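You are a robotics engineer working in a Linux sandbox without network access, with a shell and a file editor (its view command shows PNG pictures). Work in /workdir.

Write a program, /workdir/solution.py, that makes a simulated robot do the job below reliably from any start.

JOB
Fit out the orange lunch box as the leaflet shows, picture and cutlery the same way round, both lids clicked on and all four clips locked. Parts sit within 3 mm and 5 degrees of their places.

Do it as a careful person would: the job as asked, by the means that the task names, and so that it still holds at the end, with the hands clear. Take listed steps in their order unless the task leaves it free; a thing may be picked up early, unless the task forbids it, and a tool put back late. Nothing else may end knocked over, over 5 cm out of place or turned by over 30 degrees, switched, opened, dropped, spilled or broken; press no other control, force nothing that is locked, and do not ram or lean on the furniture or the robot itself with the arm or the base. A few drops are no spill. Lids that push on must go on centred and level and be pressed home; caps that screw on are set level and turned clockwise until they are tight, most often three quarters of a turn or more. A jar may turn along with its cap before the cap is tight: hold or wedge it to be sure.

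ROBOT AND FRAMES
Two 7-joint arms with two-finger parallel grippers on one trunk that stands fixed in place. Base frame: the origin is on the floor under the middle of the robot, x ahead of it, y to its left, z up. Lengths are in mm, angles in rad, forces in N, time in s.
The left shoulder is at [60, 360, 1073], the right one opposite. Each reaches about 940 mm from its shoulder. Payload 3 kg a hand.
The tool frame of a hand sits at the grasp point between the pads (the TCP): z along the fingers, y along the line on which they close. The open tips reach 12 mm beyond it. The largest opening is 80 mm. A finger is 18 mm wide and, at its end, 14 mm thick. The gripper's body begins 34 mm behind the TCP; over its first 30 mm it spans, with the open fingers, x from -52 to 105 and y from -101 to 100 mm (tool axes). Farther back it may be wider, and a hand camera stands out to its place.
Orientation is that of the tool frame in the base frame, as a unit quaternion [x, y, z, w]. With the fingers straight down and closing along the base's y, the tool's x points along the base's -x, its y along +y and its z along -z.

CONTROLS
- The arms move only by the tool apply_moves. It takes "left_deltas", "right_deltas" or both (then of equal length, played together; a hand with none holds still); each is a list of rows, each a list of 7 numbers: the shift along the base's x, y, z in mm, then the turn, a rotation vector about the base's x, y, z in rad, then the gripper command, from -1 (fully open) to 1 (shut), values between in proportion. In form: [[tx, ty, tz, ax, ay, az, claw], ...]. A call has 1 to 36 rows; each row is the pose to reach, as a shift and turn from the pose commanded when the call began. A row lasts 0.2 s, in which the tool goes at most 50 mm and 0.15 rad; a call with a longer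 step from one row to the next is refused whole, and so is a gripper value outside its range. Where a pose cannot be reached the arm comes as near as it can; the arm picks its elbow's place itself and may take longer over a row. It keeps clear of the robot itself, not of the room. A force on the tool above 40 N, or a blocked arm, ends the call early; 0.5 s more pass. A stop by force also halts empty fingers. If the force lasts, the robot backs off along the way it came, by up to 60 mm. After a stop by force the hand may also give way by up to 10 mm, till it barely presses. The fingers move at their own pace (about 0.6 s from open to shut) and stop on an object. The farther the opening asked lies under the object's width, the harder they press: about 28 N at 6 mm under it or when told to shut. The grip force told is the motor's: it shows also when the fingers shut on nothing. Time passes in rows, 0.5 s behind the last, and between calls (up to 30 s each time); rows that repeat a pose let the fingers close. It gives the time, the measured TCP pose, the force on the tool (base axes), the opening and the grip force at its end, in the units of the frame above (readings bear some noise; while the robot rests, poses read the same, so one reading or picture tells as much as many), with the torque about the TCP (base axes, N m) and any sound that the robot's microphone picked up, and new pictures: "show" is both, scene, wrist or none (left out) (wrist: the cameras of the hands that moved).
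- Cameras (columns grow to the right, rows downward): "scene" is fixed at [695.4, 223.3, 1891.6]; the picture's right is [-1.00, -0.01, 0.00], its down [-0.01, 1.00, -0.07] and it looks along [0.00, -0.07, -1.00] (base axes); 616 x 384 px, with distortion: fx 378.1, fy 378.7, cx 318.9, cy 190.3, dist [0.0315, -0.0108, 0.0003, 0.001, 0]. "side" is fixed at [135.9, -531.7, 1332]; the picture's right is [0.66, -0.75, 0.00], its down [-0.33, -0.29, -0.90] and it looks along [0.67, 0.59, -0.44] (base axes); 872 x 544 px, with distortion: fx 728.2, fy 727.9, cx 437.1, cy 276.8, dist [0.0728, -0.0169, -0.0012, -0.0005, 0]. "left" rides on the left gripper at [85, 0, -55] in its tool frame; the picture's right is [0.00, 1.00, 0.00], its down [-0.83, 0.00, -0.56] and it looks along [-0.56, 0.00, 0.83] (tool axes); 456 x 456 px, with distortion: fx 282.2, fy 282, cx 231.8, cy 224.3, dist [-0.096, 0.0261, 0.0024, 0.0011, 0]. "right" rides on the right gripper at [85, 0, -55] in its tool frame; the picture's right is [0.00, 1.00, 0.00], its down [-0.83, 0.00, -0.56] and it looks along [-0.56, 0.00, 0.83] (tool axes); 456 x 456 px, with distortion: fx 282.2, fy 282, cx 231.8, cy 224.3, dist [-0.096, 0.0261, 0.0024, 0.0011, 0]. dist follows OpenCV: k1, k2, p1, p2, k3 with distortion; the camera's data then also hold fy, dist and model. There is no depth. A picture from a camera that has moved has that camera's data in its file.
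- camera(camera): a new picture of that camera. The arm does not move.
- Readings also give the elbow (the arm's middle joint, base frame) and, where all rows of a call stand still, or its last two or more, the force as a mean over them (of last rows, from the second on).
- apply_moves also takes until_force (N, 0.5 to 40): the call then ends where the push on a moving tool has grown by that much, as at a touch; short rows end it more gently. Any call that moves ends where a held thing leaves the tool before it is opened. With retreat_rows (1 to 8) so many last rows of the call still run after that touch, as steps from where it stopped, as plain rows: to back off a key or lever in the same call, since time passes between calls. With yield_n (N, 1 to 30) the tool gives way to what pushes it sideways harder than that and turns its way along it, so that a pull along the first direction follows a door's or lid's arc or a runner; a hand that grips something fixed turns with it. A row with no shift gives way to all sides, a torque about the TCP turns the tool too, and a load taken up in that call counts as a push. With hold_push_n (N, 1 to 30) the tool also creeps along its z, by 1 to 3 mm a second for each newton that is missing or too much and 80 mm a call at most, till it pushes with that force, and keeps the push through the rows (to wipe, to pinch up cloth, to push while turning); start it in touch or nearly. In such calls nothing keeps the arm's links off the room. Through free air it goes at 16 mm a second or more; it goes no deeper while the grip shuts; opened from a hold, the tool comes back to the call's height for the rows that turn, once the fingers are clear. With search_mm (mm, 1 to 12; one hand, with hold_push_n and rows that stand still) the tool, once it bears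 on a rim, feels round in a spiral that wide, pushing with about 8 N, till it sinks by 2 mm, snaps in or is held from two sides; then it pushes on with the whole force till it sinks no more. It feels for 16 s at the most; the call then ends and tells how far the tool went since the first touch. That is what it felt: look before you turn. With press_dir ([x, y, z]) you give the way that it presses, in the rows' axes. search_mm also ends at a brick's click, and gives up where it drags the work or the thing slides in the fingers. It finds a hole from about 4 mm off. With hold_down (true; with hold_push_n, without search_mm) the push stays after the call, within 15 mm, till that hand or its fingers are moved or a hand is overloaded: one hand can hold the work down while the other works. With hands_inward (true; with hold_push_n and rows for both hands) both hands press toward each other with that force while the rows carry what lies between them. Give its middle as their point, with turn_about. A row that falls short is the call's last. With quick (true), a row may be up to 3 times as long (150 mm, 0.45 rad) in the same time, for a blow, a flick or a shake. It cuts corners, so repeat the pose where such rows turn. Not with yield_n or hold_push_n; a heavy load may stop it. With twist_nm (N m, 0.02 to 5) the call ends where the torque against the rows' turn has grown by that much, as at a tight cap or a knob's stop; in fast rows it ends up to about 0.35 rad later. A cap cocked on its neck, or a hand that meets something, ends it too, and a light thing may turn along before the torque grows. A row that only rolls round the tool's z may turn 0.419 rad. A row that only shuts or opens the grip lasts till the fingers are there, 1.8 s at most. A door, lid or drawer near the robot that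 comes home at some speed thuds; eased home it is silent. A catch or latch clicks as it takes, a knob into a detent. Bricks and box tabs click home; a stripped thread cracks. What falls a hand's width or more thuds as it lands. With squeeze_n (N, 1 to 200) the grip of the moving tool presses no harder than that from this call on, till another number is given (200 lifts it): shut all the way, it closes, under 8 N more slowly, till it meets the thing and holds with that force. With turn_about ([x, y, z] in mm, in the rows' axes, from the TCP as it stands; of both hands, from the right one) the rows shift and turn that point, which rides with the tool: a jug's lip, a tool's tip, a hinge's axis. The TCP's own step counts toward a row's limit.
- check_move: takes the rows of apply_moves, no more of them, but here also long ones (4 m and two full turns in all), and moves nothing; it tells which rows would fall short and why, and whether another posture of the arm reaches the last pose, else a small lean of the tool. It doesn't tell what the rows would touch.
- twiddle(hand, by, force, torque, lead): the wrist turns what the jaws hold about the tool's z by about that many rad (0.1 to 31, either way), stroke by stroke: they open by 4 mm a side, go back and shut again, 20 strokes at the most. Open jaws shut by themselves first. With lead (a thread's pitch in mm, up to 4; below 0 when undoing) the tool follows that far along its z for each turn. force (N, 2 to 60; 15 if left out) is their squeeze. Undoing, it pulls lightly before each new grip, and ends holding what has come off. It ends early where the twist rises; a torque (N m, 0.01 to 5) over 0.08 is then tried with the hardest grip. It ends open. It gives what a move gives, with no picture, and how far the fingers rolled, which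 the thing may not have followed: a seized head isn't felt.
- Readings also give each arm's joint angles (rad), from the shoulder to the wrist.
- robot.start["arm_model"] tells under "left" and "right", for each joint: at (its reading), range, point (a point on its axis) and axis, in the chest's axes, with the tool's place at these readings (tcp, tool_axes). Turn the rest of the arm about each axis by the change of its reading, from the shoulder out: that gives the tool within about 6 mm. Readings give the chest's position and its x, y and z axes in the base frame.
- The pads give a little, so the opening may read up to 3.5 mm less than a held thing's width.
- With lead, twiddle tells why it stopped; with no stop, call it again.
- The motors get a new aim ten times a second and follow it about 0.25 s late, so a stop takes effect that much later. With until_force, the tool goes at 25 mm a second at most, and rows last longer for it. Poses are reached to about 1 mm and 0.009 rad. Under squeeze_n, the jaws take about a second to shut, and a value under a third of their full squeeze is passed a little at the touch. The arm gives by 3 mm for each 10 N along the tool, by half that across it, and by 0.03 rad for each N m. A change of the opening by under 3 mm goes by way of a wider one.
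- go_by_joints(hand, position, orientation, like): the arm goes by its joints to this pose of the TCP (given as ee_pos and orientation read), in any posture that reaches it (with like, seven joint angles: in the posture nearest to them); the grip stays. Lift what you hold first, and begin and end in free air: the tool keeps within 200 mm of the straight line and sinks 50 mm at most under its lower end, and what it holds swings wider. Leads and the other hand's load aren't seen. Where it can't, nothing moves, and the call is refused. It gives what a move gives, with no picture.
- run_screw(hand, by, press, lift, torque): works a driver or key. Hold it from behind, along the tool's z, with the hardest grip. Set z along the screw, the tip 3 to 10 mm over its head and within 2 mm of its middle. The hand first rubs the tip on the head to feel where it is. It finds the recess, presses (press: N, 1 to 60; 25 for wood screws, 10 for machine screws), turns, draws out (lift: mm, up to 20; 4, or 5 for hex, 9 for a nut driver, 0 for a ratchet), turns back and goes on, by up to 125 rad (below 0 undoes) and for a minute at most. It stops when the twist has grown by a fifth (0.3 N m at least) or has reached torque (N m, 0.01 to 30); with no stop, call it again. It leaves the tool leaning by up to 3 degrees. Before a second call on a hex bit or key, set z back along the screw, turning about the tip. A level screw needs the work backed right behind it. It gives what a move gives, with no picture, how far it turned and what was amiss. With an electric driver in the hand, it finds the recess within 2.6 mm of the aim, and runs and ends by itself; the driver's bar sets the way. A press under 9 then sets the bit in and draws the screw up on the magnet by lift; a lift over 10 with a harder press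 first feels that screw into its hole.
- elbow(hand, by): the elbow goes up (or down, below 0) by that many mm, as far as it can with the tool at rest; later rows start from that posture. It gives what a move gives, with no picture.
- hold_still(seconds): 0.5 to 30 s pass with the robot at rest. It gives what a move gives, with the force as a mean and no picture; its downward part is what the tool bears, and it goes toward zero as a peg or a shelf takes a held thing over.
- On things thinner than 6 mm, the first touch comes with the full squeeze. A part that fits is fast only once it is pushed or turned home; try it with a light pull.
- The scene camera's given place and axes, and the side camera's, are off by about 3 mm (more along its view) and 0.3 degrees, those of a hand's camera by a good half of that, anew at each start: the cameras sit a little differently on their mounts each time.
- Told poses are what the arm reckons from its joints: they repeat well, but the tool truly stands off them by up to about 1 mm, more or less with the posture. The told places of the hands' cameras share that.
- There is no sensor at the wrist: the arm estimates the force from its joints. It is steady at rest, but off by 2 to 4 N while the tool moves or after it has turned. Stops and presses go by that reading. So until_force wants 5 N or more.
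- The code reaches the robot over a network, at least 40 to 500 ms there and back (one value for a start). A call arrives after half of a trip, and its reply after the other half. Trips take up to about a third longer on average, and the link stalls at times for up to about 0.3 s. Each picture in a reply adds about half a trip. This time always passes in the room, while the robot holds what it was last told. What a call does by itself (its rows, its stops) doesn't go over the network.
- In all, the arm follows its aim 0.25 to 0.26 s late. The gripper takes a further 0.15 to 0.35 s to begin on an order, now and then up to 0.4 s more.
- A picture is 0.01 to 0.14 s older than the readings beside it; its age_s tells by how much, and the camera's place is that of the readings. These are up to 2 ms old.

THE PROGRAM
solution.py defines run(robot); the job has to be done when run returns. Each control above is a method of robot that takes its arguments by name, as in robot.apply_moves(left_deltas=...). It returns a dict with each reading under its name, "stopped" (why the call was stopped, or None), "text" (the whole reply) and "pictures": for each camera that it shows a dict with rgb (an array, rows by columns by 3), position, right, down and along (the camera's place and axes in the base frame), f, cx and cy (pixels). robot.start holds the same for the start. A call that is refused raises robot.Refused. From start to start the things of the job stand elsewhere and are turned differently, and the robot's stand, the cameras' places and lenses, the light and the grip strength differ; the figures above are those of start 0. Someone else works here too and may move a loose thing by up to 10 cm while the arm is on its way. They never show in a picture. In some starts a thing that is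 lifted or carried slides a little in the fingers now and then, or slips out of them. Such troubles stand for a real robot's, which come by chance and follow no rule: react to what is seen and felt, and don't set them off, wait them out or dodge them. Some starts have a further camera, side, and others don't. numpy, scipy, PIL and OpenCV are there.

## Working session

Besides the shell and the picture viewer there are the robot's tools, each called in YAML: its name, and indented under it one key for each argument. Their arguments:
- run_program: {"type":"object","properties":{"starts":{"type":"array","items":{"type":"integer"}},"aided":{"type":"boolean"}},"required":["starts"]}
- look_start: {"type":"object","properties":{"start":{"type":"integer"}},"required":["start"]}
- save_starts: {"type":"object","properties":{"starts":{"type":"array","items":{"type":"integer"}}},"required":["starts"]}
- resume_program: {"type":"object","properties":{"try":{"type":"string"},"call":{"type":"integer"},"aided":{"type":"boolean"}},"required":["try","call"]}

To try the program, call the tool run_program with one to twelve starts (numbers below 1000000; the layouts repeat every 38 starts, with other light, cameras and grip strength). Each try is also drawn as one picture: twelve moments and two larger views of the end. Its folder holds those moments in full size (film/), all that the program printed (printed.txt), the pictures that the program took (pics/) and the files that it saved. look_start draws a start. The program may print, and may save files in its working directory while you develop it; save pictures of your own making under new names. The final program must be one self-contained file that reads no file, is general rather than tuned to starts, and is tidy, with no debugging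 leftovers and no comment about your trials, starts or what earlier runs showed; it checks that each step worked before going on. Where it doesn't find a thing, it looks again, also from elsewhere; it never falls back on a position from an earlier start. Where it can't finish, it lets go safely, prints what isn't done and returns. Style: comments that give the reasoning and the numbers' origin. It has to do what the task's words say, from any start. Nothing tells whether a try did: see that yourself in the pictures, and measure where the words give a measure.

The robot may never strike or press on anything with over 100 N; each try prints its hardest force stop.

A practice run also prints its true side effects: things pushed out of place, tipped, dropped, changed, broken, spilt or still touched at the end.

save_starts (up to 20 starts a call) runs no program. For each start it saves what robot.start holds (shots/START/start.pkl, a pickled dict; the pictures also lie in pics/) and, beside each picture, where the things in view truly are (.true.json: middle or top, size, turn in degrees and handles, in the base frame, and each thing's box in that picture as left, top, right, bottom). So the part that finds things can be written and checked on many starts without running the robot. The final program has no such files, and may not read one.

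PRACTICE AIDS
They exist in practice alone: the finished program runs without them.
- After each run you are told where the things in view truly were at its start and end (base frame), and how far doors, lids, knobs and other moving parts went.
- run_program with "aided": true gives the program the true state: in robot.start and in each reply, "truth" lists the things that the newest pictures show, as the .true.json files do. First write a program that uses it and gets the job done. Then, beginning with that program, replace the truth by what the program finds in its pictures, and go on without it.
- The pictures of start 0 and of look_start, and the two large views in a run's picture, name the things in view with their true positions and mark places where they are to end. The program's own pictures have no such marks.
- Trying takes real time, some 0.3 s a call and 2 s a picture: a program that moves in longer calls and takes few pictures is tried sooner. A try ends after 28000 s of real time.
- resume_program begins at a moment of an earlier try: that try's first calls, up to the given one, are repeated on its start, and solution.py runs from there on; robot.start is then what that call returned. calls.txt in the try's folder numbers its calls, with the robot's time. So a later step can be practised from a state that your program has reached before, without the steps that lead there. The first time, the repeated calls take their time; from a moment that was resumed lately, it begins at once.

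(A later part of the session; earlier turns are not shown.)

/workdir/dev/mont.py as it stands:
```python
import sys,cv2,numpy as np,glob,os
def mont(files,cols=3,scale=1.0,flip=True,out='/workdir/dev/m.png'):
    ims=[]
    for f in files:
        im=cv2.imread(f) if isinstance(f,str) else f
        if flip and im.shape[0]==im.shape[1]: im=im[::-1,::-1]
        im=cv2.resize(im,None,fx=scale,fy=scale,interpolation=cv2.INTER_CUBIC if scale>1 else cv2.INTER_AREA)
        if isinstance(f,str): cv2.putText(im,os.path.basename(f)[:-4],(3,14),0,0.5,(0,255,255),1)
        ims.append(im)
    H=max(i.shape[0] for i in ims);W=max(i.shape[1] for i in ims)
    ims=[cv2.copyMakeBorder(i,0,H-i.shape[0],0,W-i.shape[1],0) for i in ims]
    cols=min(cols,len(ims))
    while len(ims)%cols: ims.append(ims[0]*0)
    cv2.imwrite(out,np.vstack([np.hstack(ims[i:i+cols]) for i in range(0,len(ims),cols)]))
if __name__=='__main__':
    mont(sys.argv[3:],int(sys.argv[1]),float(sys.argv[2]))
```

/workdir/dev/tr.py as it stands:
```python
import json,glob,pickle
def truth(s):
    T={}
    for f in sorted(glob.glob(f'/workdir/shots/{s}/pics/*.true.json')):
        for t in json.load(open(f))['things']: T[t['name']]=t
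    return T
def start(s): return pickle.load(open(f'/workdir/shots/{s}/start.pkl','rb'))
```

```bash
cd /workdir/dev; sed -n 1,270p p5_job.py
```

```text
# ----------------------------------------------------------------------- job

HOVER = 80       # from here a part is in the middle of the hand camera's picture
CARRY = 70       # a carried part's underside over the board: 20 mm over the box's rim
TRIES = 6        # at each step

# Free places on the board, within both arms' reach, for handing a part over.
HAND_OVER = [(x, y) for x in (-75, -60, -88) for y in (-180, -165, -195, -150)]


@dataclass
class Held:
    part: Part
    grip: Grip
    pose: np.ndarray     # the part's pose in the tool frame
    source: np.ndarray   # where it was taken from


class Job:
    def __init__(self, robot):
        self.robot = robot
        self.heard = []
        self.arms = [Arm(robot, name, self.heard) for name in ("left", "right")]
        self.arm = self.arms[0]   # the one at work; the other rests
        self.bench = Bench(pose(700, 0, 770))   # until the box is seen: a bench in front of the robot
        self.held = None
        self.placed = set()       # parts seen in their places
        self.clicked = set()      # lids and clips heard to take
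        self.tries = Counter()    # by step
        self.misses = Counter()   # by arm and grip

    # ---- moving

    def room(self, without=None):
        """A function that tells how far a hand, with its load, keeps from everything else."""
        gap = self.bench.clearance(without)

        def at(arm, tool, opening):
            balls = arm.balls(tool, opening)
            if self.held:
                load = placed(tool @ self.held.pose, np.vstack([corners(b) for b in self.held.part.blocks]))
                balls = np.r_[balls, np.c_[load, np.zeros(len(load))]]
            return gap(balls)
        return at

    def routes(self, start, target):
        """Straight; else over the top; else with the hand turned in the open, in front of the box."""
        yield [target]
        for rise, drop in itertools.product((0, 50, 120), repeat=2):
            up, down = raised(start, rise), raised(target, drop)
            yield [up, down, target]
            for x, y in ((-60, -200), (-220, -300), (-220, -100)):
                gate = placed(self.bench.frame, (x, y, 0))[:2]
                yield [up, *(pose(*gate - end[:2, 3]) @ end for end in (up, down)), down, target]

    def travel(self, target, opening=None):
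        """Take the working hand to a pose by a way that keeps 8 mm clear, or as clear as its ends are."""
        arm, room = self.arm, self.room()
        width = arm.width if opening is None else max(arm.width, opening)
        need = min(9, room(arm, arm.aim, width), room(arm, target, width)) - 1
        for route in self.routes(arm.aim, target):
            if all(arm.reaches(row, slack=5) and room(arm, row, width) > need
                   for row in arm.path([arm.aim, *route], 12)):
                arm.opening = arm.opening if opening is None else opening
                return arm.move(*route, step=30 if self.held else 45)
        raise Trouble(f"no free way for the {arm.name} arm")

    def free_arms(self):
        """The working arm, then the other unless a load ties the work to the first."""
        return [self.arm] + [arm for arm in self.arms if arm is not self.arm and not self.held]

    def use(self, arm):
        if arm is not self.arm:
            self.travel(self.arm.rest)
            self.arm.raise_elbow()
            self.arm = arm

    # ---- looking

    def look_at(self, point, height):
        """A picture of a point, from about that far over it, by whichever hand gets there."""
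        room = self.room()
        for back in (0, 40, 80, 120, 170):
            for arm in self.free_arms():
                way = (arm.shoulder - point) * [1, 1, 0]
                for yaw, aside in itertools.product((0, -30, 30), (0, 50, 100)):
                    tool = hand(*point + back * way / np.linalg.norm(way) + [0, aside, height + back / 2], yaw)
                    if arm.reaches(tool) and room(arm, tool, 80) > 10:
                        self.use(arm)
                        self.travel(tool, None if self.held else 80)
                        return self.without_load(arm.look())
        return None

    def without_load(self, view):
        if self.held:
            view.hidden |= view.cover(map(corners, self.held.part.blocks), self.arm.pose @ self.held.pose, 3)
        return view

    def first_views(self):
        """The pictures at the start; then new ones with the arms drawn back, and from along the bench."""
        pictures = self.robot.start["pictures"]
        yield from [arm.view(pictures[arm.name]) for arm in self.arms]
        yield View(pictures["scene"])
        for arm in self.arms:
            arm.move(hand(arm.rest[0, 3], *arm.aim[1:3, 3]))
        yield View(self.robot.camera(camera="scene")["pictures"]["scene"])
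        for y in (400, 200, 50):
            self.arm.move(hand(550, y, 1080))
            yield self.arm.look()

    def feel_board(self):
        """How much higher the board is than it looked. The shallow grips need
        that to half a millimetre, which only a touch gives."""
        tool = self.fingertips_to([self.bench.frame @ hand(-95, 0, TIPS)], 15)
        touched = self.arm.feel(tool, beyond=7)
        error = (self.arm.pose - tool)[2, 3]
        log('board', error)  #DBG
        self.arm.move(raised(tool, CARRY), step=25)
        return error if touched and abs(error) < 4 else 0.0

    def find_box(self):
        bench = self.bench
        if not any(bench.update(view, BOX) for view in self.first_views()):
            raise Trouble("the orange box is nowhere to be seen")
        for near in (False, True):
            box = bench.where[BOX]
            bench.frame = bench.where[BOX] = pose(*box[:3, 3], wrapped(yaw_of(box), 180))
            if not near:
                self.arm = self.arms[1]
                self.use(self.arms[0])
                view = self.look_at(box[:3, 3], 170)
                bench.where[BOX], match, _ = view.fit(BOX, bench.frame, (10, 10, 10, 0.3, 0.3, 5))
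                if match < MATCH:
                    raise Trouble("the orange box is not where it seemed to be")
        bench.frame = bench.where[BOX] = raised(bench.frame, self.feel_board())
        # Its outline is the same both ways round; the cradles tell the cutlery end.
        turned = bench.frame @ pose(yaw=180)
        log('roughness', view.roughness(CRADLES, turned), view.roughness(CRADLES, bench.frame), to_vector(bench.frame)); ORIGIN[:] = bench.frame[:3, 3]  #DBG
        if view.roughness(CRADLES, turned) > 1.5 * view.roughness(CRADLES, bench.frame):
            bench.where[BOX] = turned
        # The board's holders are the first places to look; no part is gripped unseen.
        bench.where.update({part: bench.frame @ pose(*part.holder) for part in PARTS if part.holder})

    def search(self, needed):
        """Look over the work area, spot by spot, until every part's place is known."""
        bench = self.bench
        spots = [(20, -330), (0, -160), (0, 0), (90, -330), (0, -450), (-70, -300), (0, 250), (110, -450), (0, 420)]
        for spot, height in [(spot, height) for height in (190, 110) for spot in spots]:
            missing = [part for part in PARTS if part not in bench.where]
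            if not missing or (height < 190 and needed not in missing):
                break
            view = self.look_at(placed(bench.frame, (*spot, 0)), height)
            for part in missing if view else ():
                bench.update(view, part)
        if needed not in bench.where:
            raise Trouble(f"the {needed.name} is nowhere to be seen")

    def goal(self, part):
        """Where a part belongs. The tub lid goes where the tub is, and then they go together."""
        if part is TUB_LID and TUB_LID not in self.clicked:
            return self.bench.where[TUB] @ relative(TUB.goal, TUB_LID.goal)
        return self.bench.where[BOX] @ part.goal

    def inspect(self, latest=None):
        """Look into the box and note which parts are in their places. The job allows 3 mm
        and 5 degrees; part of that is kept for the camera's error, and more for the latest part."""
        bench = self.bench
        view = self.look_at(bench.where[BOX][:3, 3], 160)
        if view is None or not (bench.holds(LID) or bench.update(view, BOX)):
            raise Trouble("the box is out of sight")
        for part in [LID] if bench.holds(LID) else reversed(CONTENTS):
            if not bench.holds(part) or (part is TUB and bench.holds(TUB_LID)):
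                continue
            self.placed.discard(part)
            if not bench.update(view, part):
                continue
            if part in self.clicked:   # a lid hides what it is on, but shows where that is
                base, seen = BOX if part is LID else TUB, bench.where[part]
                bench.shift(base, seen @ relative(part.goal, base.goal))
                bench.shift(part, seen)
            off, turned = min((apart(goal, bench.where[part]) for goal in part.turns(self.goal(part))),
                              key=lambda errors: errors[1])
            log('INSPECT', part.name, '%.1f mm %.1f deg' % (off, turned), to_vector(relative(self.goal(part), bench.where[part])))  #DBG
            if off < min(3, (1.7 if part is latest else 2.3) + 0.3 * self.tries[part]) and turned < 3.5:
                self.placed.add(part)
        for clip, hinge in CLIPS.items() if LID in self.placed else ():
            red = sample(view.score("red"), view.project(placed(bench.where[LID] @ hinge, OPEN_CLIP))).mean()
            self.placed.discard(clip)
            if red < 0.7 and (clip in self.clicked or self.tries[clip] > 2):
                self.placed.add(clip)

    # ---- taking and putting

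    def effort(self, arm, grip, tool, opening, room):
        """How awkward it is to take or leave a part with the tool there; infinite where it can't be done."""
        poses = tool, tool @ pose(z=-HOVER), raised(tool, 20)
        if not all(map(arm.reaches, poses)):
            return np.inf
        gap = min(room(arm, at, opening) for at in poses)
        if gap < -1.2:   # about what the places are known to
            return np.inf
        return (grip.cost + max(0, arm.stretch(tool) - 660) / 15 + max(0, 1 - gap)
                + abs(arm.twist(tool)[1]) / 100 + 3 * self.misses[arm, grip])

    def ways_in(self, part, room):
        """The arms and grips that can put a part in its place, each with the effort."""
        for arm, grip in itertools.product(self.arms, part.grips):
            effort = min(self.effort(arm, grip, goal @ np.linalg.inv(grip.hang), grip.leave, room)
                         for goal in part.turns(self.bench.where[BOX] @ part.goal))
            if effort < np.inf:
                yield effort + (arm is not self.arm) / 2, arm, grip

    def ranked(self, frame, ways, room):
        """Those of these ways that can take a part at this pose, the easiest first."""
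        ways = [(more + self.effort(arm, grip, frame @ grip.tool, grip.enter, room), arm, grip)
                for more, arm, grip in ways]
        return sorted((way for way in ways if way[0] < np.inf), key=lambda way: way[0])

    def free_spots(self, part, room):
        """Poses on the board from which a part can be put in, each with the effort."""
        gap, ways = self.bench.clearance(part), list(self.ways_in(part, room))
        body = np.vstack([corners(cuboid) for cuboid in part.blocks]) + [0, 0, 6]
        for (x, y), yaw in itertools.product(HAND_OVER, range(0, 360, 30)):
            spot = self.bench.frame @ pose(x, y, yaw=yaw)
            if gap(np.c_[placed(spot, body), np.full(len(body), 4)]) > 0:
                yield from [(effort, spot) for effort, _, _ in self.ranked(spot, ways, room)[:1]]

    def best_spot(self, arm, grip, spots, room):
        """The easiest of these spots to set a part down on, or None."""
        efforts = [more + self.effort(arm, grip, spot @ np.linalg.inv(grip.hang), grip.leave, room)
                   for more, spot in spots]
        return spots[np.argmin(efforts)][1] if min(efforts, default=np.inf) < np.inf else None

    def plan(self, part):
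        """The arm and grip to take a part with, and where to set it down if they can't put it in."""
        at, room = self.bench.where[part], self.room(part)
        for _, arm, grip in self.ranked(at, self.ways_in(part, room), room):
            if part is not TUB_LID or lean(at) < 3 or self.bench.holds(part):   # its grip is too shallow for a tilt
                return arm, grip, None
        spots = list(self.free_spots(part, room))
        for _, arm, grip in self.ranked(at, itertools.product([0], self.arms, part.spare_grips + part.grips), room):
            if (spot := self.best_spot(arm, grip, spots, room)) is not None:
                return arm, grip, spot
        return None

    def approach(self, part):
        """Bring a hand over a part and see that it is still there, for it may
        have been moved while the arm was on its way. Gives the plan."""
        bench = self.bench
        for _ in range(5):
            self.search(part)
            expected, plan = bench.where[part], self.plan(part)
            if plan is None:   # perhaps it was seen poorly
                if view := self.look_at(expected[:3, 3], 110):
                    bench.update(view, part)
                continue
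            arm, grip, spot = plan
            log('PLAN', part.name, arm.name, to_vector(grip.tool @ DOWN), grip.width, None if spot is None else to_vector(relative(bench.frame, spot)))  #DBG
            self.use(arm)
            self.travel(expected @ grip.tool @ pose(z=-HOVER), grip.enter)
            if (bench.update(arm.look(), part) and max(apart(expected, bench.where[part])) < 6
                    and self.ranked(bench.where[part], [(0, arm, grip)], self.room(part))):
                return plan
        raise Trouble(f"neither hand can take the {part.name} as it lies")

    def take(self, part):
        """Pick a part up; gives the spot to hand it over at, or None if it can go straight in."""
        bench = self.bench
        arm, grip, spot = self.approach(part)
        tool = bench.where[part] @ grip.tool
```

```bash
cd /workdir/dev; sed -n 270,510p p5_job.py; cat ev lg build.py ed.py
```

```text
        tool = bench.where[part] @ grip.tool
        beside = tool @ pose(x=grip.butt)
        arm.move(beside @ pose(z=-24))
        if arm.feel(beside):
            if relative(beside, arm.pose)[2, 3] < -2:
                self.misses[arm, grip] += 1
                raise Trouble(f"the fingers met something over the {part.name}")
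            tool = tool @ pose(z=relative(tool, arm.pose)[2, 3] - 0.7)   # off the surface it lies on
            arm.move(tool)
        if grip.butt:
            arm.move(tool @ pose(x=-1.5), step=2)
        arm.fingers(grip.hold)
        if abs(arm.width - grip.width) > 2:
            self.misses[arm, grip] += 1
            width = arm.width
            arm.fingers(grip.enter)
            raise Trouble(f"the grip on the {part.name} reads {width} mm instead of {grip.width}")
        source = bench.where.pop(part)
        x, _, z = relative(arm.pose, source @ grip.tool)[:3, 3]
        self.held = Held(part, grip, pose(0 if grip.butt else x, 0, z) @ grip.hang, source)
        self.placed.discard(part)
        arm.move(raised(arm.aim, 20), step=7)
        arm.move(arm.aim @ pose(z=(CARRY - 15) / arm.aim[2, 2]), step=25)   # back the way the hand came
        return spot

    def check_load(self, view):
        """Measure how the part sits in the hand; tells whether that worked. It is taken
        to sit nearly as it was gripped, unless a slide between the pads fits clearly better."""
        held, tool = self.held, self.arm.pose
        if abs(self.arm.width - held.grip.width) > 2:
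            raise Trouble(f"the {held.part.name} has slipped")
        if held.part is DIVIDER:   # it is seen edge-on, and its slot seats it however it hangs
            return True
        model = SEEN_IN_BOX[TUB] if held.part is TUB else held.part
        firm, slid = (view.align(model.colour, lambda at: view.outline(model, at @ held.pose), tool, doubt, view.hidden)
                      for doubt in ((0.3, 1, 1, 1, 0.4, 1), (2, 1, 4, 3, 6, 2)))
        frame, match, _ = slid if slid[1] > firm[1] + 0.08 else firm
        log('  in hand', held.part.name, '%.2f slid %.2f' % (firm[1], slid[1]), to_vector(relative(tool, firm[0])), to_vector(relative(tool, slid[0])))  #DBG
        if match > MATCH:
            held.pose = relative(tool, frame) @ held.pose
        return match > MATCH

    def holding_at(self, frames):
        """The easiest tool pose that holds the load at one of these poses."""
        tools = [frame @ np.linalg.inv(self.held.pose) for frame in frames]
        return min(tools, key=lambda tool: (not self.arm.reaches(tool), abs(self.arm.twist(tool)[1])))

    def let_go(self):
        arm, held = self.arm, self.held
        self.bench.where[held.part] = arm.pose @ held.pose
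        self.held = None
        if held.part is TUB_LID and self.bench.holds(TUB_LID):
            # The fingers have room to open only 5 mm higher. There they meet the box's
            # rim, and must come off it again or they would lift the box.
            arm.move(raised(arm.aim, self.bench.frame[2, 3] + 58 - arm.aim[2, 3]), step=3)
            arm.fingers(held.grip.leave)
            arm.fingers(held.grip.leave - 3.2)
        else:
            arm.fingers(held.grip.leave)
        arm.move(arm.aim @ pose(x=held.grip.butt, z=-5), arm.aim @ pose(x=held.grip.butt, z=-45), step=15)

    def set_down(self, spot):
        """Set the load down on the board, where the other hand, or a better grip, can take it."""
        arm = self.arm
        self.travel(raised(self.holding_at([spot]), CARRY))
        if self.check_load(arm.look()):   # otherwise it feels for the board from up here
            arm.move(raised(self.holding_at([spot]), 12), step=25)
        arm.feel(self.holding_at([spot]), beyond=5)
        self.let_go()

    def put_aside(self):
        held, self.held = self.held, None
        room = self.room()
        spot = self.best_spot(self.arm, held.grip, list(self.free_spots(held.part, room)), room)
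        self.held = held
        self.set_down(held.source if spot is None else spot)

    def put_in(self):
        """Lower the load into its place, aiming by one picture that shows both."""
        arm, bench, part = self.arm, self.bench, self.held.part
        for _ in range(4):
            expected = self.holding_at(part.turns(self.goal(part)))
            self.travel(raised(expected, CARRY))
            view = arm.look()
            if not self.check_load(view):
                raise Trouble(f"the {part.name} doesn't sit in the hand as it should")
            bases = (BOX, TUB) if part is TUB_LID else (BOX,)
            if not all(bench.confirm(self.without_load(view), base) for base in bases):
                self.inspect()
                if self.to_do()[0] is not part:
                    raise Trouble("the box's contents have shifted")
                continue
            target = self.holding_at(part.turns(self.goal(part)))
            arm.move(raised(target, part.entry), step=20)
            self.heard.clear()
            arm.feel(target, beyond=4)
            short = arm.pose[2, 3] - target[2, 3]
            log('PUT', part.name, 'short %.1f' % short, (arm.pose - target)[:2, 3], self.heard)  #DBG
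            self.note_snap(part)
            if short < part.guided or part in self.clicked:
                if part not in LIDS:
                    arm.settle(raised(target, short + 0.8))
                return self.let_go()
            arm.move(raised(arm.aim, CARRY - short), step=15)
        raise Trouble(f"the {part.name} does not go in")

    # ---- lids and clips

    def note_snap(self, lid):
        """A lid snaps as it takes and pops as it comes off again."""
        for sound in self.heard:
            if sound == "snap":
                self.clicked.add(lid)
            elif sound == "pop":
                self.clicked.discard(lid)

    def fingertips_to(self, tools, height, opening=0):
        """Bring the fingertips to stand that far short of the first pose that an arm reaches, and give it."""
        for tool, arm in itertools.product(tools, self.free_arms()):
            if arm.reaches(tool) and arm.reaches(tool @ pose(z=-height)):
                self.use(arm)
                self.travel(tool @ pose(z=-height), opening)
                if abs(arm.width - opening) > 2:
                    arm.fingers(opening)
                self.heard.clear()
                return tool
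        raise Trouble("it is out of reach")

    def fingertips_on(self, lid, frame, opening=0):
        """The same for the middle of a lid's top, with the least turn of the hand."""
        top = corners(lid.blocks[0])[:, 2].max()
        tools = [frame @ hand(z=top + TIPS, yaw=yaw) for yaw in range(0, 360, 90)]
        return self.fingertips_to(sorted(tools, key=lambda tool: apart(tool, self.arm.aim)[1]), 20, opening)

    def press_home(self, lid):
        tool = self.fingertips_on(lid, self.goal(lid))
        for force in (TOUCH, 12, 20):
            self.arm.feel(raised(tool, 2), beyond=5 + force / 2, force=force)
            log('PRESS', lid.name, 'short %.1f' % (self.arm.pose - tool)[2, 3], self.heard)  #DBG
            self.arm.move(raised(tool, 12), step=6)
            self.note_snap(lid)
            if lid in self.clicked:
                return

    def slide_tub_lid(self):
        """No finger fits beside the tub's lid, but two fingertips on top take it along,
        and the tub too once it has clicked. The arm's give turns 1 mm into 3 N."""
        arm, lid = self.arm, self.bench.where[TUB_LID]
        goal = min(TUB_LID.turns(self.goal(TUB_LID)), key=lambda frame: apart(frame, lid)[1])
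        lid = pose(*lid[:3, 3], yaw_of(lid))
        arm.feel(self.fingertips_on(TUB_LID, lid, opening=20), beyond=6)
        start = raised(arm.aim, -1)
        end = goal @ relative(lid, start)
        arm.move(start, raised(end, (start - end)[2, 3]), step=1)
        arm.move(raised(arm.aim, 20), step=5)
        self.note_snap(TUB_LID)

    def lock(self, clip):
        """Wipe a clip down with shut fingers, 2.5 mm clear of where it ends, and push it home unless
        its catch has taken it. Where the arm is too short, the hand slants as little as it can."""
        yaw = wrapped(yaw_of(self.bench.where[LID]), 180)
        hinge = self.bench.where[LID] @ CLIPS[clip]
        outward = hinge[:3, 0]
        bulk = np.abs(outward @ pose(yaw=yaw)[:3, :2]) @ (9, 14.5)   # the shut fingers' half sizes
        tool = self.fingertips_to(
            [hand(*placed(hinge, (CLIP_LIP + 2.5 + bulk, aside, -16.5)), yaw, pitch) @ pose(z=-TIPS)
             for pitch in range(0, 21, 2) for aside in (0, 15, -15)], 37)
        self.arm.feel(tool, force=15)
        if "click" not in self.heard:
            self.arm.feel(pose(*-4 * outward) @ self.arm.aim, force=15)
        away = pose(*4 * outward) @ self.arm.aim   # so as not to brush it open again
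        self.arm.move(away, away @ pose(z=-42), step=12)
        log('CLIP', clip, self.heard)  #DBG
        self.note_snap(LID)
        if "click" in self.heard:
            self.clicked.add(clip)

    # ---- the whole job

    def to_do(self):
        """What is not done yet, in the leaflet's order."""
        steps = [part for part in PARTS
                 if part not in self.placed or (part in LIDS and part not in self.clicked)]
        return steps + [clip for clip in CLIPS if clip not in self.placed]

    def fetch(self, part):
        for _ in range(3):
            spot = self.take(part)
            if spot is None:
                return self.put_in()
            self.set_down(spot)
        raise Trouble(f"no grip on the {part.name} fits into the box")

    def do(self, step):
        at = self.bench.where.get(step)
        if step in CLIPS:
            self.lock(step)
        elif step is TUB_LID and at is not None and apart(at, self.goal(step))[0] < 20 and lean(at) < 12:
            self.slide_tub_lid()
        elif step not in self.placed | self.clicked:
            self.fetch(step)
        if step in LIDS and step not in self.clicked:
            self.press_home(step)
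        self.inspect(latest=step)

    def recover(self):
        """After trouble: put down what is held and get the hand into the open."""
        arm = self.arm
        if self.held and abs(arm.width - self.held.grip.width) > 2:
            self.held = None
        if self.held:
            self.put_aside()
        arm.move(raised(arm.aim, max(5, self.bench.frame[2, 3] + 110 - arm.aim[2, 3])), step=15)

    def run(self):
        self.find_box()
        while self.to_do() and self.tries[step := self.to_do()[0]] < TRIES:
            self.tries[step] += 1
            log('STEP', getattr(step, 'name', step))  #DBG
            try:
                self.do(step)
            except (Trouble, self.robot.Refused) as trouble:
                print(f"{getattr(step, 'name', step)}: {trouble}")
                log('TROUBLE', trouble)  #DBG
                self.recover()


def run(robot):
    job = Job(robot)
    for stage in (job.run, job.recover, lambda: job.travel(job.arm.rest)):
        try:
            stage()
        except (Trouble, robot.Refused) as trouble:
            print(trouble)
    left = [getattr(step, "name", step) for step in job.to_do()]
    print("Not done: " + ", ".join(left) if left else "The lunch box is fitted out and locked.")
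#!/bin/bash
# ev RUN : events on one line each step
./lg $1 | grep -E "^(STEP|INSPECT|PUT|PRESS|CLIP|TROUBLE)" | sed 's/^INSPECT \(.*\) \([0-9.]*\) mm \([0-9.]*\) deg.*/I:\1 \2\/\3/; s/^PUT .* short \([-0-9.]*\) \[.*\] /put \1 /; s/^PRESS .* short/press/; s/^CLIP [a-z]* clip//; s/ \[\]//' | tr '\n' ';' | sed 's/;STEP/\nSTEP/g'; echo
#!/bin/bash
# lg RUN : the log, shortened
cat /workdir/runs/$1*/log.txt | sed 's/stopped in row \([0-9]*\).*changed by.*/TOUCH\1/; s/  */ /g; s/\[ /[/g; s/ \]/]/g; s/-0\. /0 /g; s/0\. /0 /g; s/lunch //' 
import sys
d='/workdir/dev/'; final='final' in sys.argv
s=open(d+'head.py').read()+open(d+'p0_geo.py').read()+('' if final else open(d+'dbg.py').read())+''.join(open(d+f+'.py').read() for f in('p1_parts','p2_vis','p3_arm','p4_bench','p5_job'))
if final: s=''.join(l for l in s.splitlines(True) if '#DBG' not in l)
open('/workdir/solution.py','w').write(s); print(len(s.splitlines()),'lines')
def ed(f,*pairs):
    f='/workdir/dev/'+f; s=open(f).read()
    for a,b in zip(pairs[::2],pairs[1::2]):
        assert s.count(a)==1,(f,s.count(a),a)
        s=s.replace(a,b)
    open(f,'w').write(s)
def between(f,a,b,new):
    f='/workdir/dev/'+f; s=open(f).read(); i=s.index(a); j=s.index(b,i+1) if b else len(s)
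    open(f,'w').write(s[:i]+new+s[j:])
```

```bash
cd /workdir/dev; for s in 44 46 48 49 50 51; do echo == $s; ./ev 032_start$s; done; cat ld.py exp0.py; ls ../runs/032_start49* 
```

```text
== 44
STEP divider;put 0.3;I:divider 0.4/0.0
STEP tub;put 0.3;I:tub 0.9/0.0;I:divider 0.6/0.0
STEP tub lid;put -0.2;press 0.1;press -1.0 ['snap'];I:tub lid 1.8/3.1;I:divider 1.2/0.0
STEP fork;put 1.6;I:fork 1.8/0.5;I:tub lid 1.4/2.8;I:divider 1.3/0.0
STEP spoon;put 0.1;I:spoon 0.2/0.7;I:fork 1.8/0.4;I:tub lid 1.9/0.6;I:divider 1.6/0.1
STEP box lid;put 0.6;press 1.0;I:box lid 0.0/0.0
STEP near clip; ['click'];I:box lid 0.0/0.0
STEP far clip; ['click'];I:box lid 0.0/0.0
STEP right clip; ['click'];I:box lid 0.0/0.0
STEP left clip; ['click'];I:box lid 0.0/0.0;
== 46
STEP divider;put 0.0;I:divider 0.4/0.3
STEP tub;put -0.2;I:tub 1.2/0.8;I:divider 0.2/0.2
STEP tub lid;TROUBLE the right arm did not get there: stopped in row 2 (right hand): the arm was blocked; the commanded pose is now the measured one
STEP tub lid;put 0.4;press 0.8 ['snap'];I:tub lid 0.9/0.7;I:divider 0.9/0.2
STEP fork;put -1.0;I:fork 0.4/0.0;I:tub lid 0.8/0.8;I:divider 0.4/0.2
STEP spoon;put 0.1;I:spoon 0.7/0.7;I:fork 0.2/0.0;I:tub lid 0.8/0.9;I:divider 0.6/0.1
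STEP box lid;put 0.4;press 0.7;I:box lid 0.0/0.0
STEP near clip; ['click'];I:box lid 0.0/0.0
STEP far clip; ['click'];I:box lid 0.0/0.0
STEP right clip; ['click'];I:box lid 0.0/0.0
STEP left clip; ['click'];I:box lid 0.0/0.0;
== 48
STEP divider;put 0.4;I:divider 0.6/0.1
STEP tub;put -0.2;I:tub 0.4/0.1;I:divider 0.5/0.1
STEP tub lid;put -0.4;press 0.2 ['snap'];I:tub lid 0.4/0.5;I:divider 0.2/0.1
STEP fork;put 1.9;I:fork 2.2/0.1;I:tub lid 0.6/0.7;I:divider 0.2/0.1
STEP fork;put 0.3;I:fork 0.7/0.0;I:tub lid 0.5/0.5;I:divider 0.2/0.1
STEP spoon;put -0.0;I:spoon 0.8/0.6;I:fork 0.7/0.1;I:tub lid 0.7/0.6;I:divider 0.2/0.1
STEP box lid;put -0.4;press 1.0 ['snap'];I:box lid 0.0/0.0
STEP near clip;;I:box lid 0.0/0.0
STEP near clip; ['pop', 'click', 'snap'];I:box lid 0.0/0.0
STEP far clip; ['click'];I:box lid 0.0/0.0
STEP right clip; ['click'];I:box lid 0.0/0.0
STEP left clip; ['click'];I:box lid 0.0/0.0;
== 49
STEP divider;put -0.1;I:divider 0.6/0.2
STEP tub;TROUBLE the grip on the tub reads 2.4 mm instead of 50
STEP tub;put -0.7;I:tub 1.0/0.1;I:divider 0.4/0.2
STEP tub lid;put -0.6;press -2.7;press -2.2;press -3.9 ['snap'];TROUBLE the left arm did not get there: out of reach
STEP tub lid;press -3.6;press -3.8;TROUBLE the left arm did not get there: out of reach
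STEP tub lid;press -3.4;press -3.7;press -4.1;TROUBLE the left arm did not get there: out of reach
STEP tub lid;press -3.6;press -3.9;press -4.0;TROUBLE the left arm did not get there: out of reach
STEP tub lid;press 4.9;press -3.4;press -3.7;TROUBLE the left arm did not get there: out of reach
STEP tub lid;press -3.6;press -3.9;press -4.2;TROUBLE the left arm did not get there: out of reach;
== 50
STEP divider;put 0.2;I:divider 0.2/0.2
STEP tub;put -0.5;I:tub 0.9/0.1;I:divider 0.7/0.2
STEP tub lid;put -0.2;press 0.2 ['snap'];I:tub lid 1.3/0.2;I:divider 0.9/0.0
STEP fork;put 2.0;I:fork 2.7/0.2;I:tub lid 1.3/0.0;I:divider 1.0/0.1
STEP fork;put -0.4;I:fork 0.5/0.1;I:tub lid 1.1/0.1;I:divider 0.9/0.0
STEP spoon;put 0.1;I:spoon 0.3/0.9;I:fork 0.4/0.2;I:tub lid 1.0/0.1;I:divider 0.8/0.1
STEP box lid;put 0.0;press 0.8 ['snap'];I:box lid 0.0/0.0
STEP near clip; ['click'];I:box lid 0.0/0.0
STEP far clip; ['click'];I:box lid 0.0/0.0
STEP right clip; ['click'];I:box lid 0.0/0.0
STEP left clip; ['click'];I:box lid 0.0/0.0;
== 51
STEP divider;put 0.0;I:divider 0.6/0.1
STEP tub;put -0.5;I:tub 1.0/0.9;I:divider 1.2/0.1
STEP tub lid;put -0.5;press 0.2;I:tub lid 1.0/1.0;I:divider 0.5/0.1
STEP fork;put -1.1;I:fork 0.6/0.1;I:tub lid 1.1/1.0;I:divider 0.4/0.1
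STEP spoon;put 0.8;I:spoon 1.4/0.8;I:fork 0.7/0.0;I:tub lid 1.1/1.1;I:divider 0.3/0.0
STEP box lid;put -0.5;press 0.8 ['snap'];I:box lid 0.0/0.0
STEP near clip; ['click'];I:box lid 0.0/0.0
STEP far clip; ['click'];I:box lid 0.0/0.0
STEP right clip; ['click'];I:box lid 0.0/0.0
STEP left clip; ['click'];I:box lid 0.0/0.0;
import pickle,glob,os,json,time
from tr import *
from mont import mont
for f in ('p0_geo','p1_parts','p2_vis','p3_arm','p4_bench'): exec(open(f'/workdir/dev/{f}.py').read())
np.set_printoptions(suppress=True,precision=2,linewidth=200)
def toolof(rep,h):
    T=pose(*rep[h+'_ee_pos']); T[:3,:3]=Rotation.from_quat(rep[h+'_orientation']).as_matrix(); return T
def draw(v,im=None,k=2):
    if im is None: im=cv2.resize((v.rgb[:,:,::-1]*255*(1-.4*v.hidden[:,:,None])).astype(np.uint8),None,fx=k,fy=k,interpolation=cv2.INTER_CUBIC)
    if not hasattr(v,'last'): return im
    px,n,o,f,s,m=v.last
    for p,ff,ss,mm in zip(px,f,s,m):
        q=((p+.5)*k).astype(int)
        if ss and 0<=q[0]<im.shape[1] and 0<=q[1]<im.shape[0]: im[q[1],q[0]]=(0,255,0) if mm else (255,0,255); im[q[1]-1,q[0]]=im[q[1],q[0]]
    return im
def getview(s,i):
    st,REC=pickle.load(open(f'/workdir/runs/014_start{s}/rec.pkl','rb')); X,Y,_=truth(s)['orange lunch box']['centre']
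    h,tag,rep,rr=REC[i];T=toolof(rep,h); v=View(rr['pictures'][h],placed(T,CAMERA_AT))
    T0=toolof(st,h); e=View(st['pictures'][h],placed(T0,CAMERA_AT)).camera_error(T0,80); v.eye=placed(T,CAMERA_AT+e); v.hidden|=v.cover(finger_solids(80),T,3)
    return v,pose(X,Y,769)
def rect(v,P,z,ys,xs,k=10,grid=5):
    y=np.arange(ys[1],ys[0],-1/k);x=np.arange(xs[1],xs[0],-1/k); G=np.stack([*np.meshgrid(x,y,indexing='ij'),np.full((len(x),len(y)),z)],-1)
    im=np.ascontiguousarray((np.clip(cv2.remap(v.rgb,v.project(placed(P,G)).astype(np.float32),None,cv2.INTER_CUBIC),0,1)[:,:,::-1]*255).astype(np.uint8))
    for gy in range(int(np.ceil(ys[0]/grid))*grid,int(ys[1]),grid):
        if gy%10==0: cv2.putText(im,str(gy),(int((ys[1]-gy)*k)-8,10),0,.35,(255,255,255))
        for gx in range(int(np.ceil(xs[0]/grid))*grid,int(xs[1]),grid):
            cv2.circle(im,(int(round((ys[1]-gy)*k)),int(round((xs[1]-gx)*k))),1,(255,255,0),-1)
            if gx%10==0: cv2.putText(im,str(gx),(0,int((xs[1]-gx)*k)+3),0,.35,(255,255,255))
    return im

NAMES={BOX:('orange lunch box',25),LID:('balloon lunch box lid',5),DIVIDER:('lunch box divider',22),TUB:('pickle tub',16),TUB_LID:('pickle tub lid',6),FORK:('small fork',2),SPOON:('small spoon',3)}
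def err(part,P,TT):
    n,h=NAMES[part]; t=TT[n]
    return np.r_[placed(P,[0,0,h])-t['centre'],wrapped(yaw_of(P)-t['yaw']-90,180 if part.symmetric or part is BOX else 360),lean(P)-t['tilt']]
def log(*a): pass

def runview(run,i):
    """The i-th LOOK of a run, as the program saw it, and the bench frame's origin."""
    d=glob.glob(f'/workdir/runs/{run}*')[0]; h,T,w,errs,O=pickle.load(open(d+'/shots.pkl','rb'))[i]
    f=[x for x in sorted(glob.glob(d+'/pics/*.png')) if not os.path.basename(x).startswith('000') and ('left' in x or 'right' in x)][i]
    p=json.load(open(f[:-4]+'.json')); p['rgb']=cv2.imread(f)[:,:,::-1]
    v=View(p,placed(T,CAMERA_AT+np.median(errs,axis=0))); v.hidden|=v.cover(finger_solids(w),T,2); v.tool=T; v.file=f
    return v,pose(*O)
def overlay(v,part,F,k=3,half=(300,300),at=None):
    im=cv2.resize((v.rgb[:,:,::-1]*255).astype(np.uint8),None,fx=k,fy=k,interpolation=cv2.INTER_CUBIC)
    for p in v.project(v.outline(part,F)[0]): cv2.circle(im,tuple(((p+.5)*k).astype(int).tolist()),0,(0,255,255),1)
    c=(v.project(F[:3,3] if at is None else placed(F,at))*k).astype(int)-half; c=np.maximum(c,0)
    return im[c[1]:c[1]+2*half[1],c[0]:c[0]+2*half[0]][::-1,::-1]

def looks(run):
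    """Truth logged at each LOOK: {i: {name: (x,y,z,yaw,tilt)}}"""
    out={}
    for l in open(glob.glob(f'/workdir/runs/{run}*')[0]+'/log.txt'):
        if l.startswith('  LOOK'):
            a=l.split('|'); out[int(a[0].split()[1])]={b.split()[0]:np.array([float(x.lstrip('yt')) for x in b.split()[1:]]) for b in a[1:]}
    return out

def resumed(robot,n,camerr_run):
    import pickle,glob
    st=pickle.load(open(f'/workdir/shots/{n}/start.pkl','rb'))
    robot.start['arm_model']=st['arm_model']
    j=Job(robot)
    for a in j.arms:
        a.reply=st; a.view(st['pictures'][a.name]); a.reply=robot.start; a.opening=a.width
    return j
def true(robot,cam='left'):
    T=robot.camera(camera=cam)['truth']; T=T['things'] if isinstance(T,dict) else T
    return {t['name']:(*t['centre'],t['yaw'],t.get('tilt')) for t in T if t['name'] in('pickle tub','pickle tub lid','orange lunch box')}
calls.txt
film
film.png
log.txt
pics
printed.txt
shots.pkl
solution.py
```

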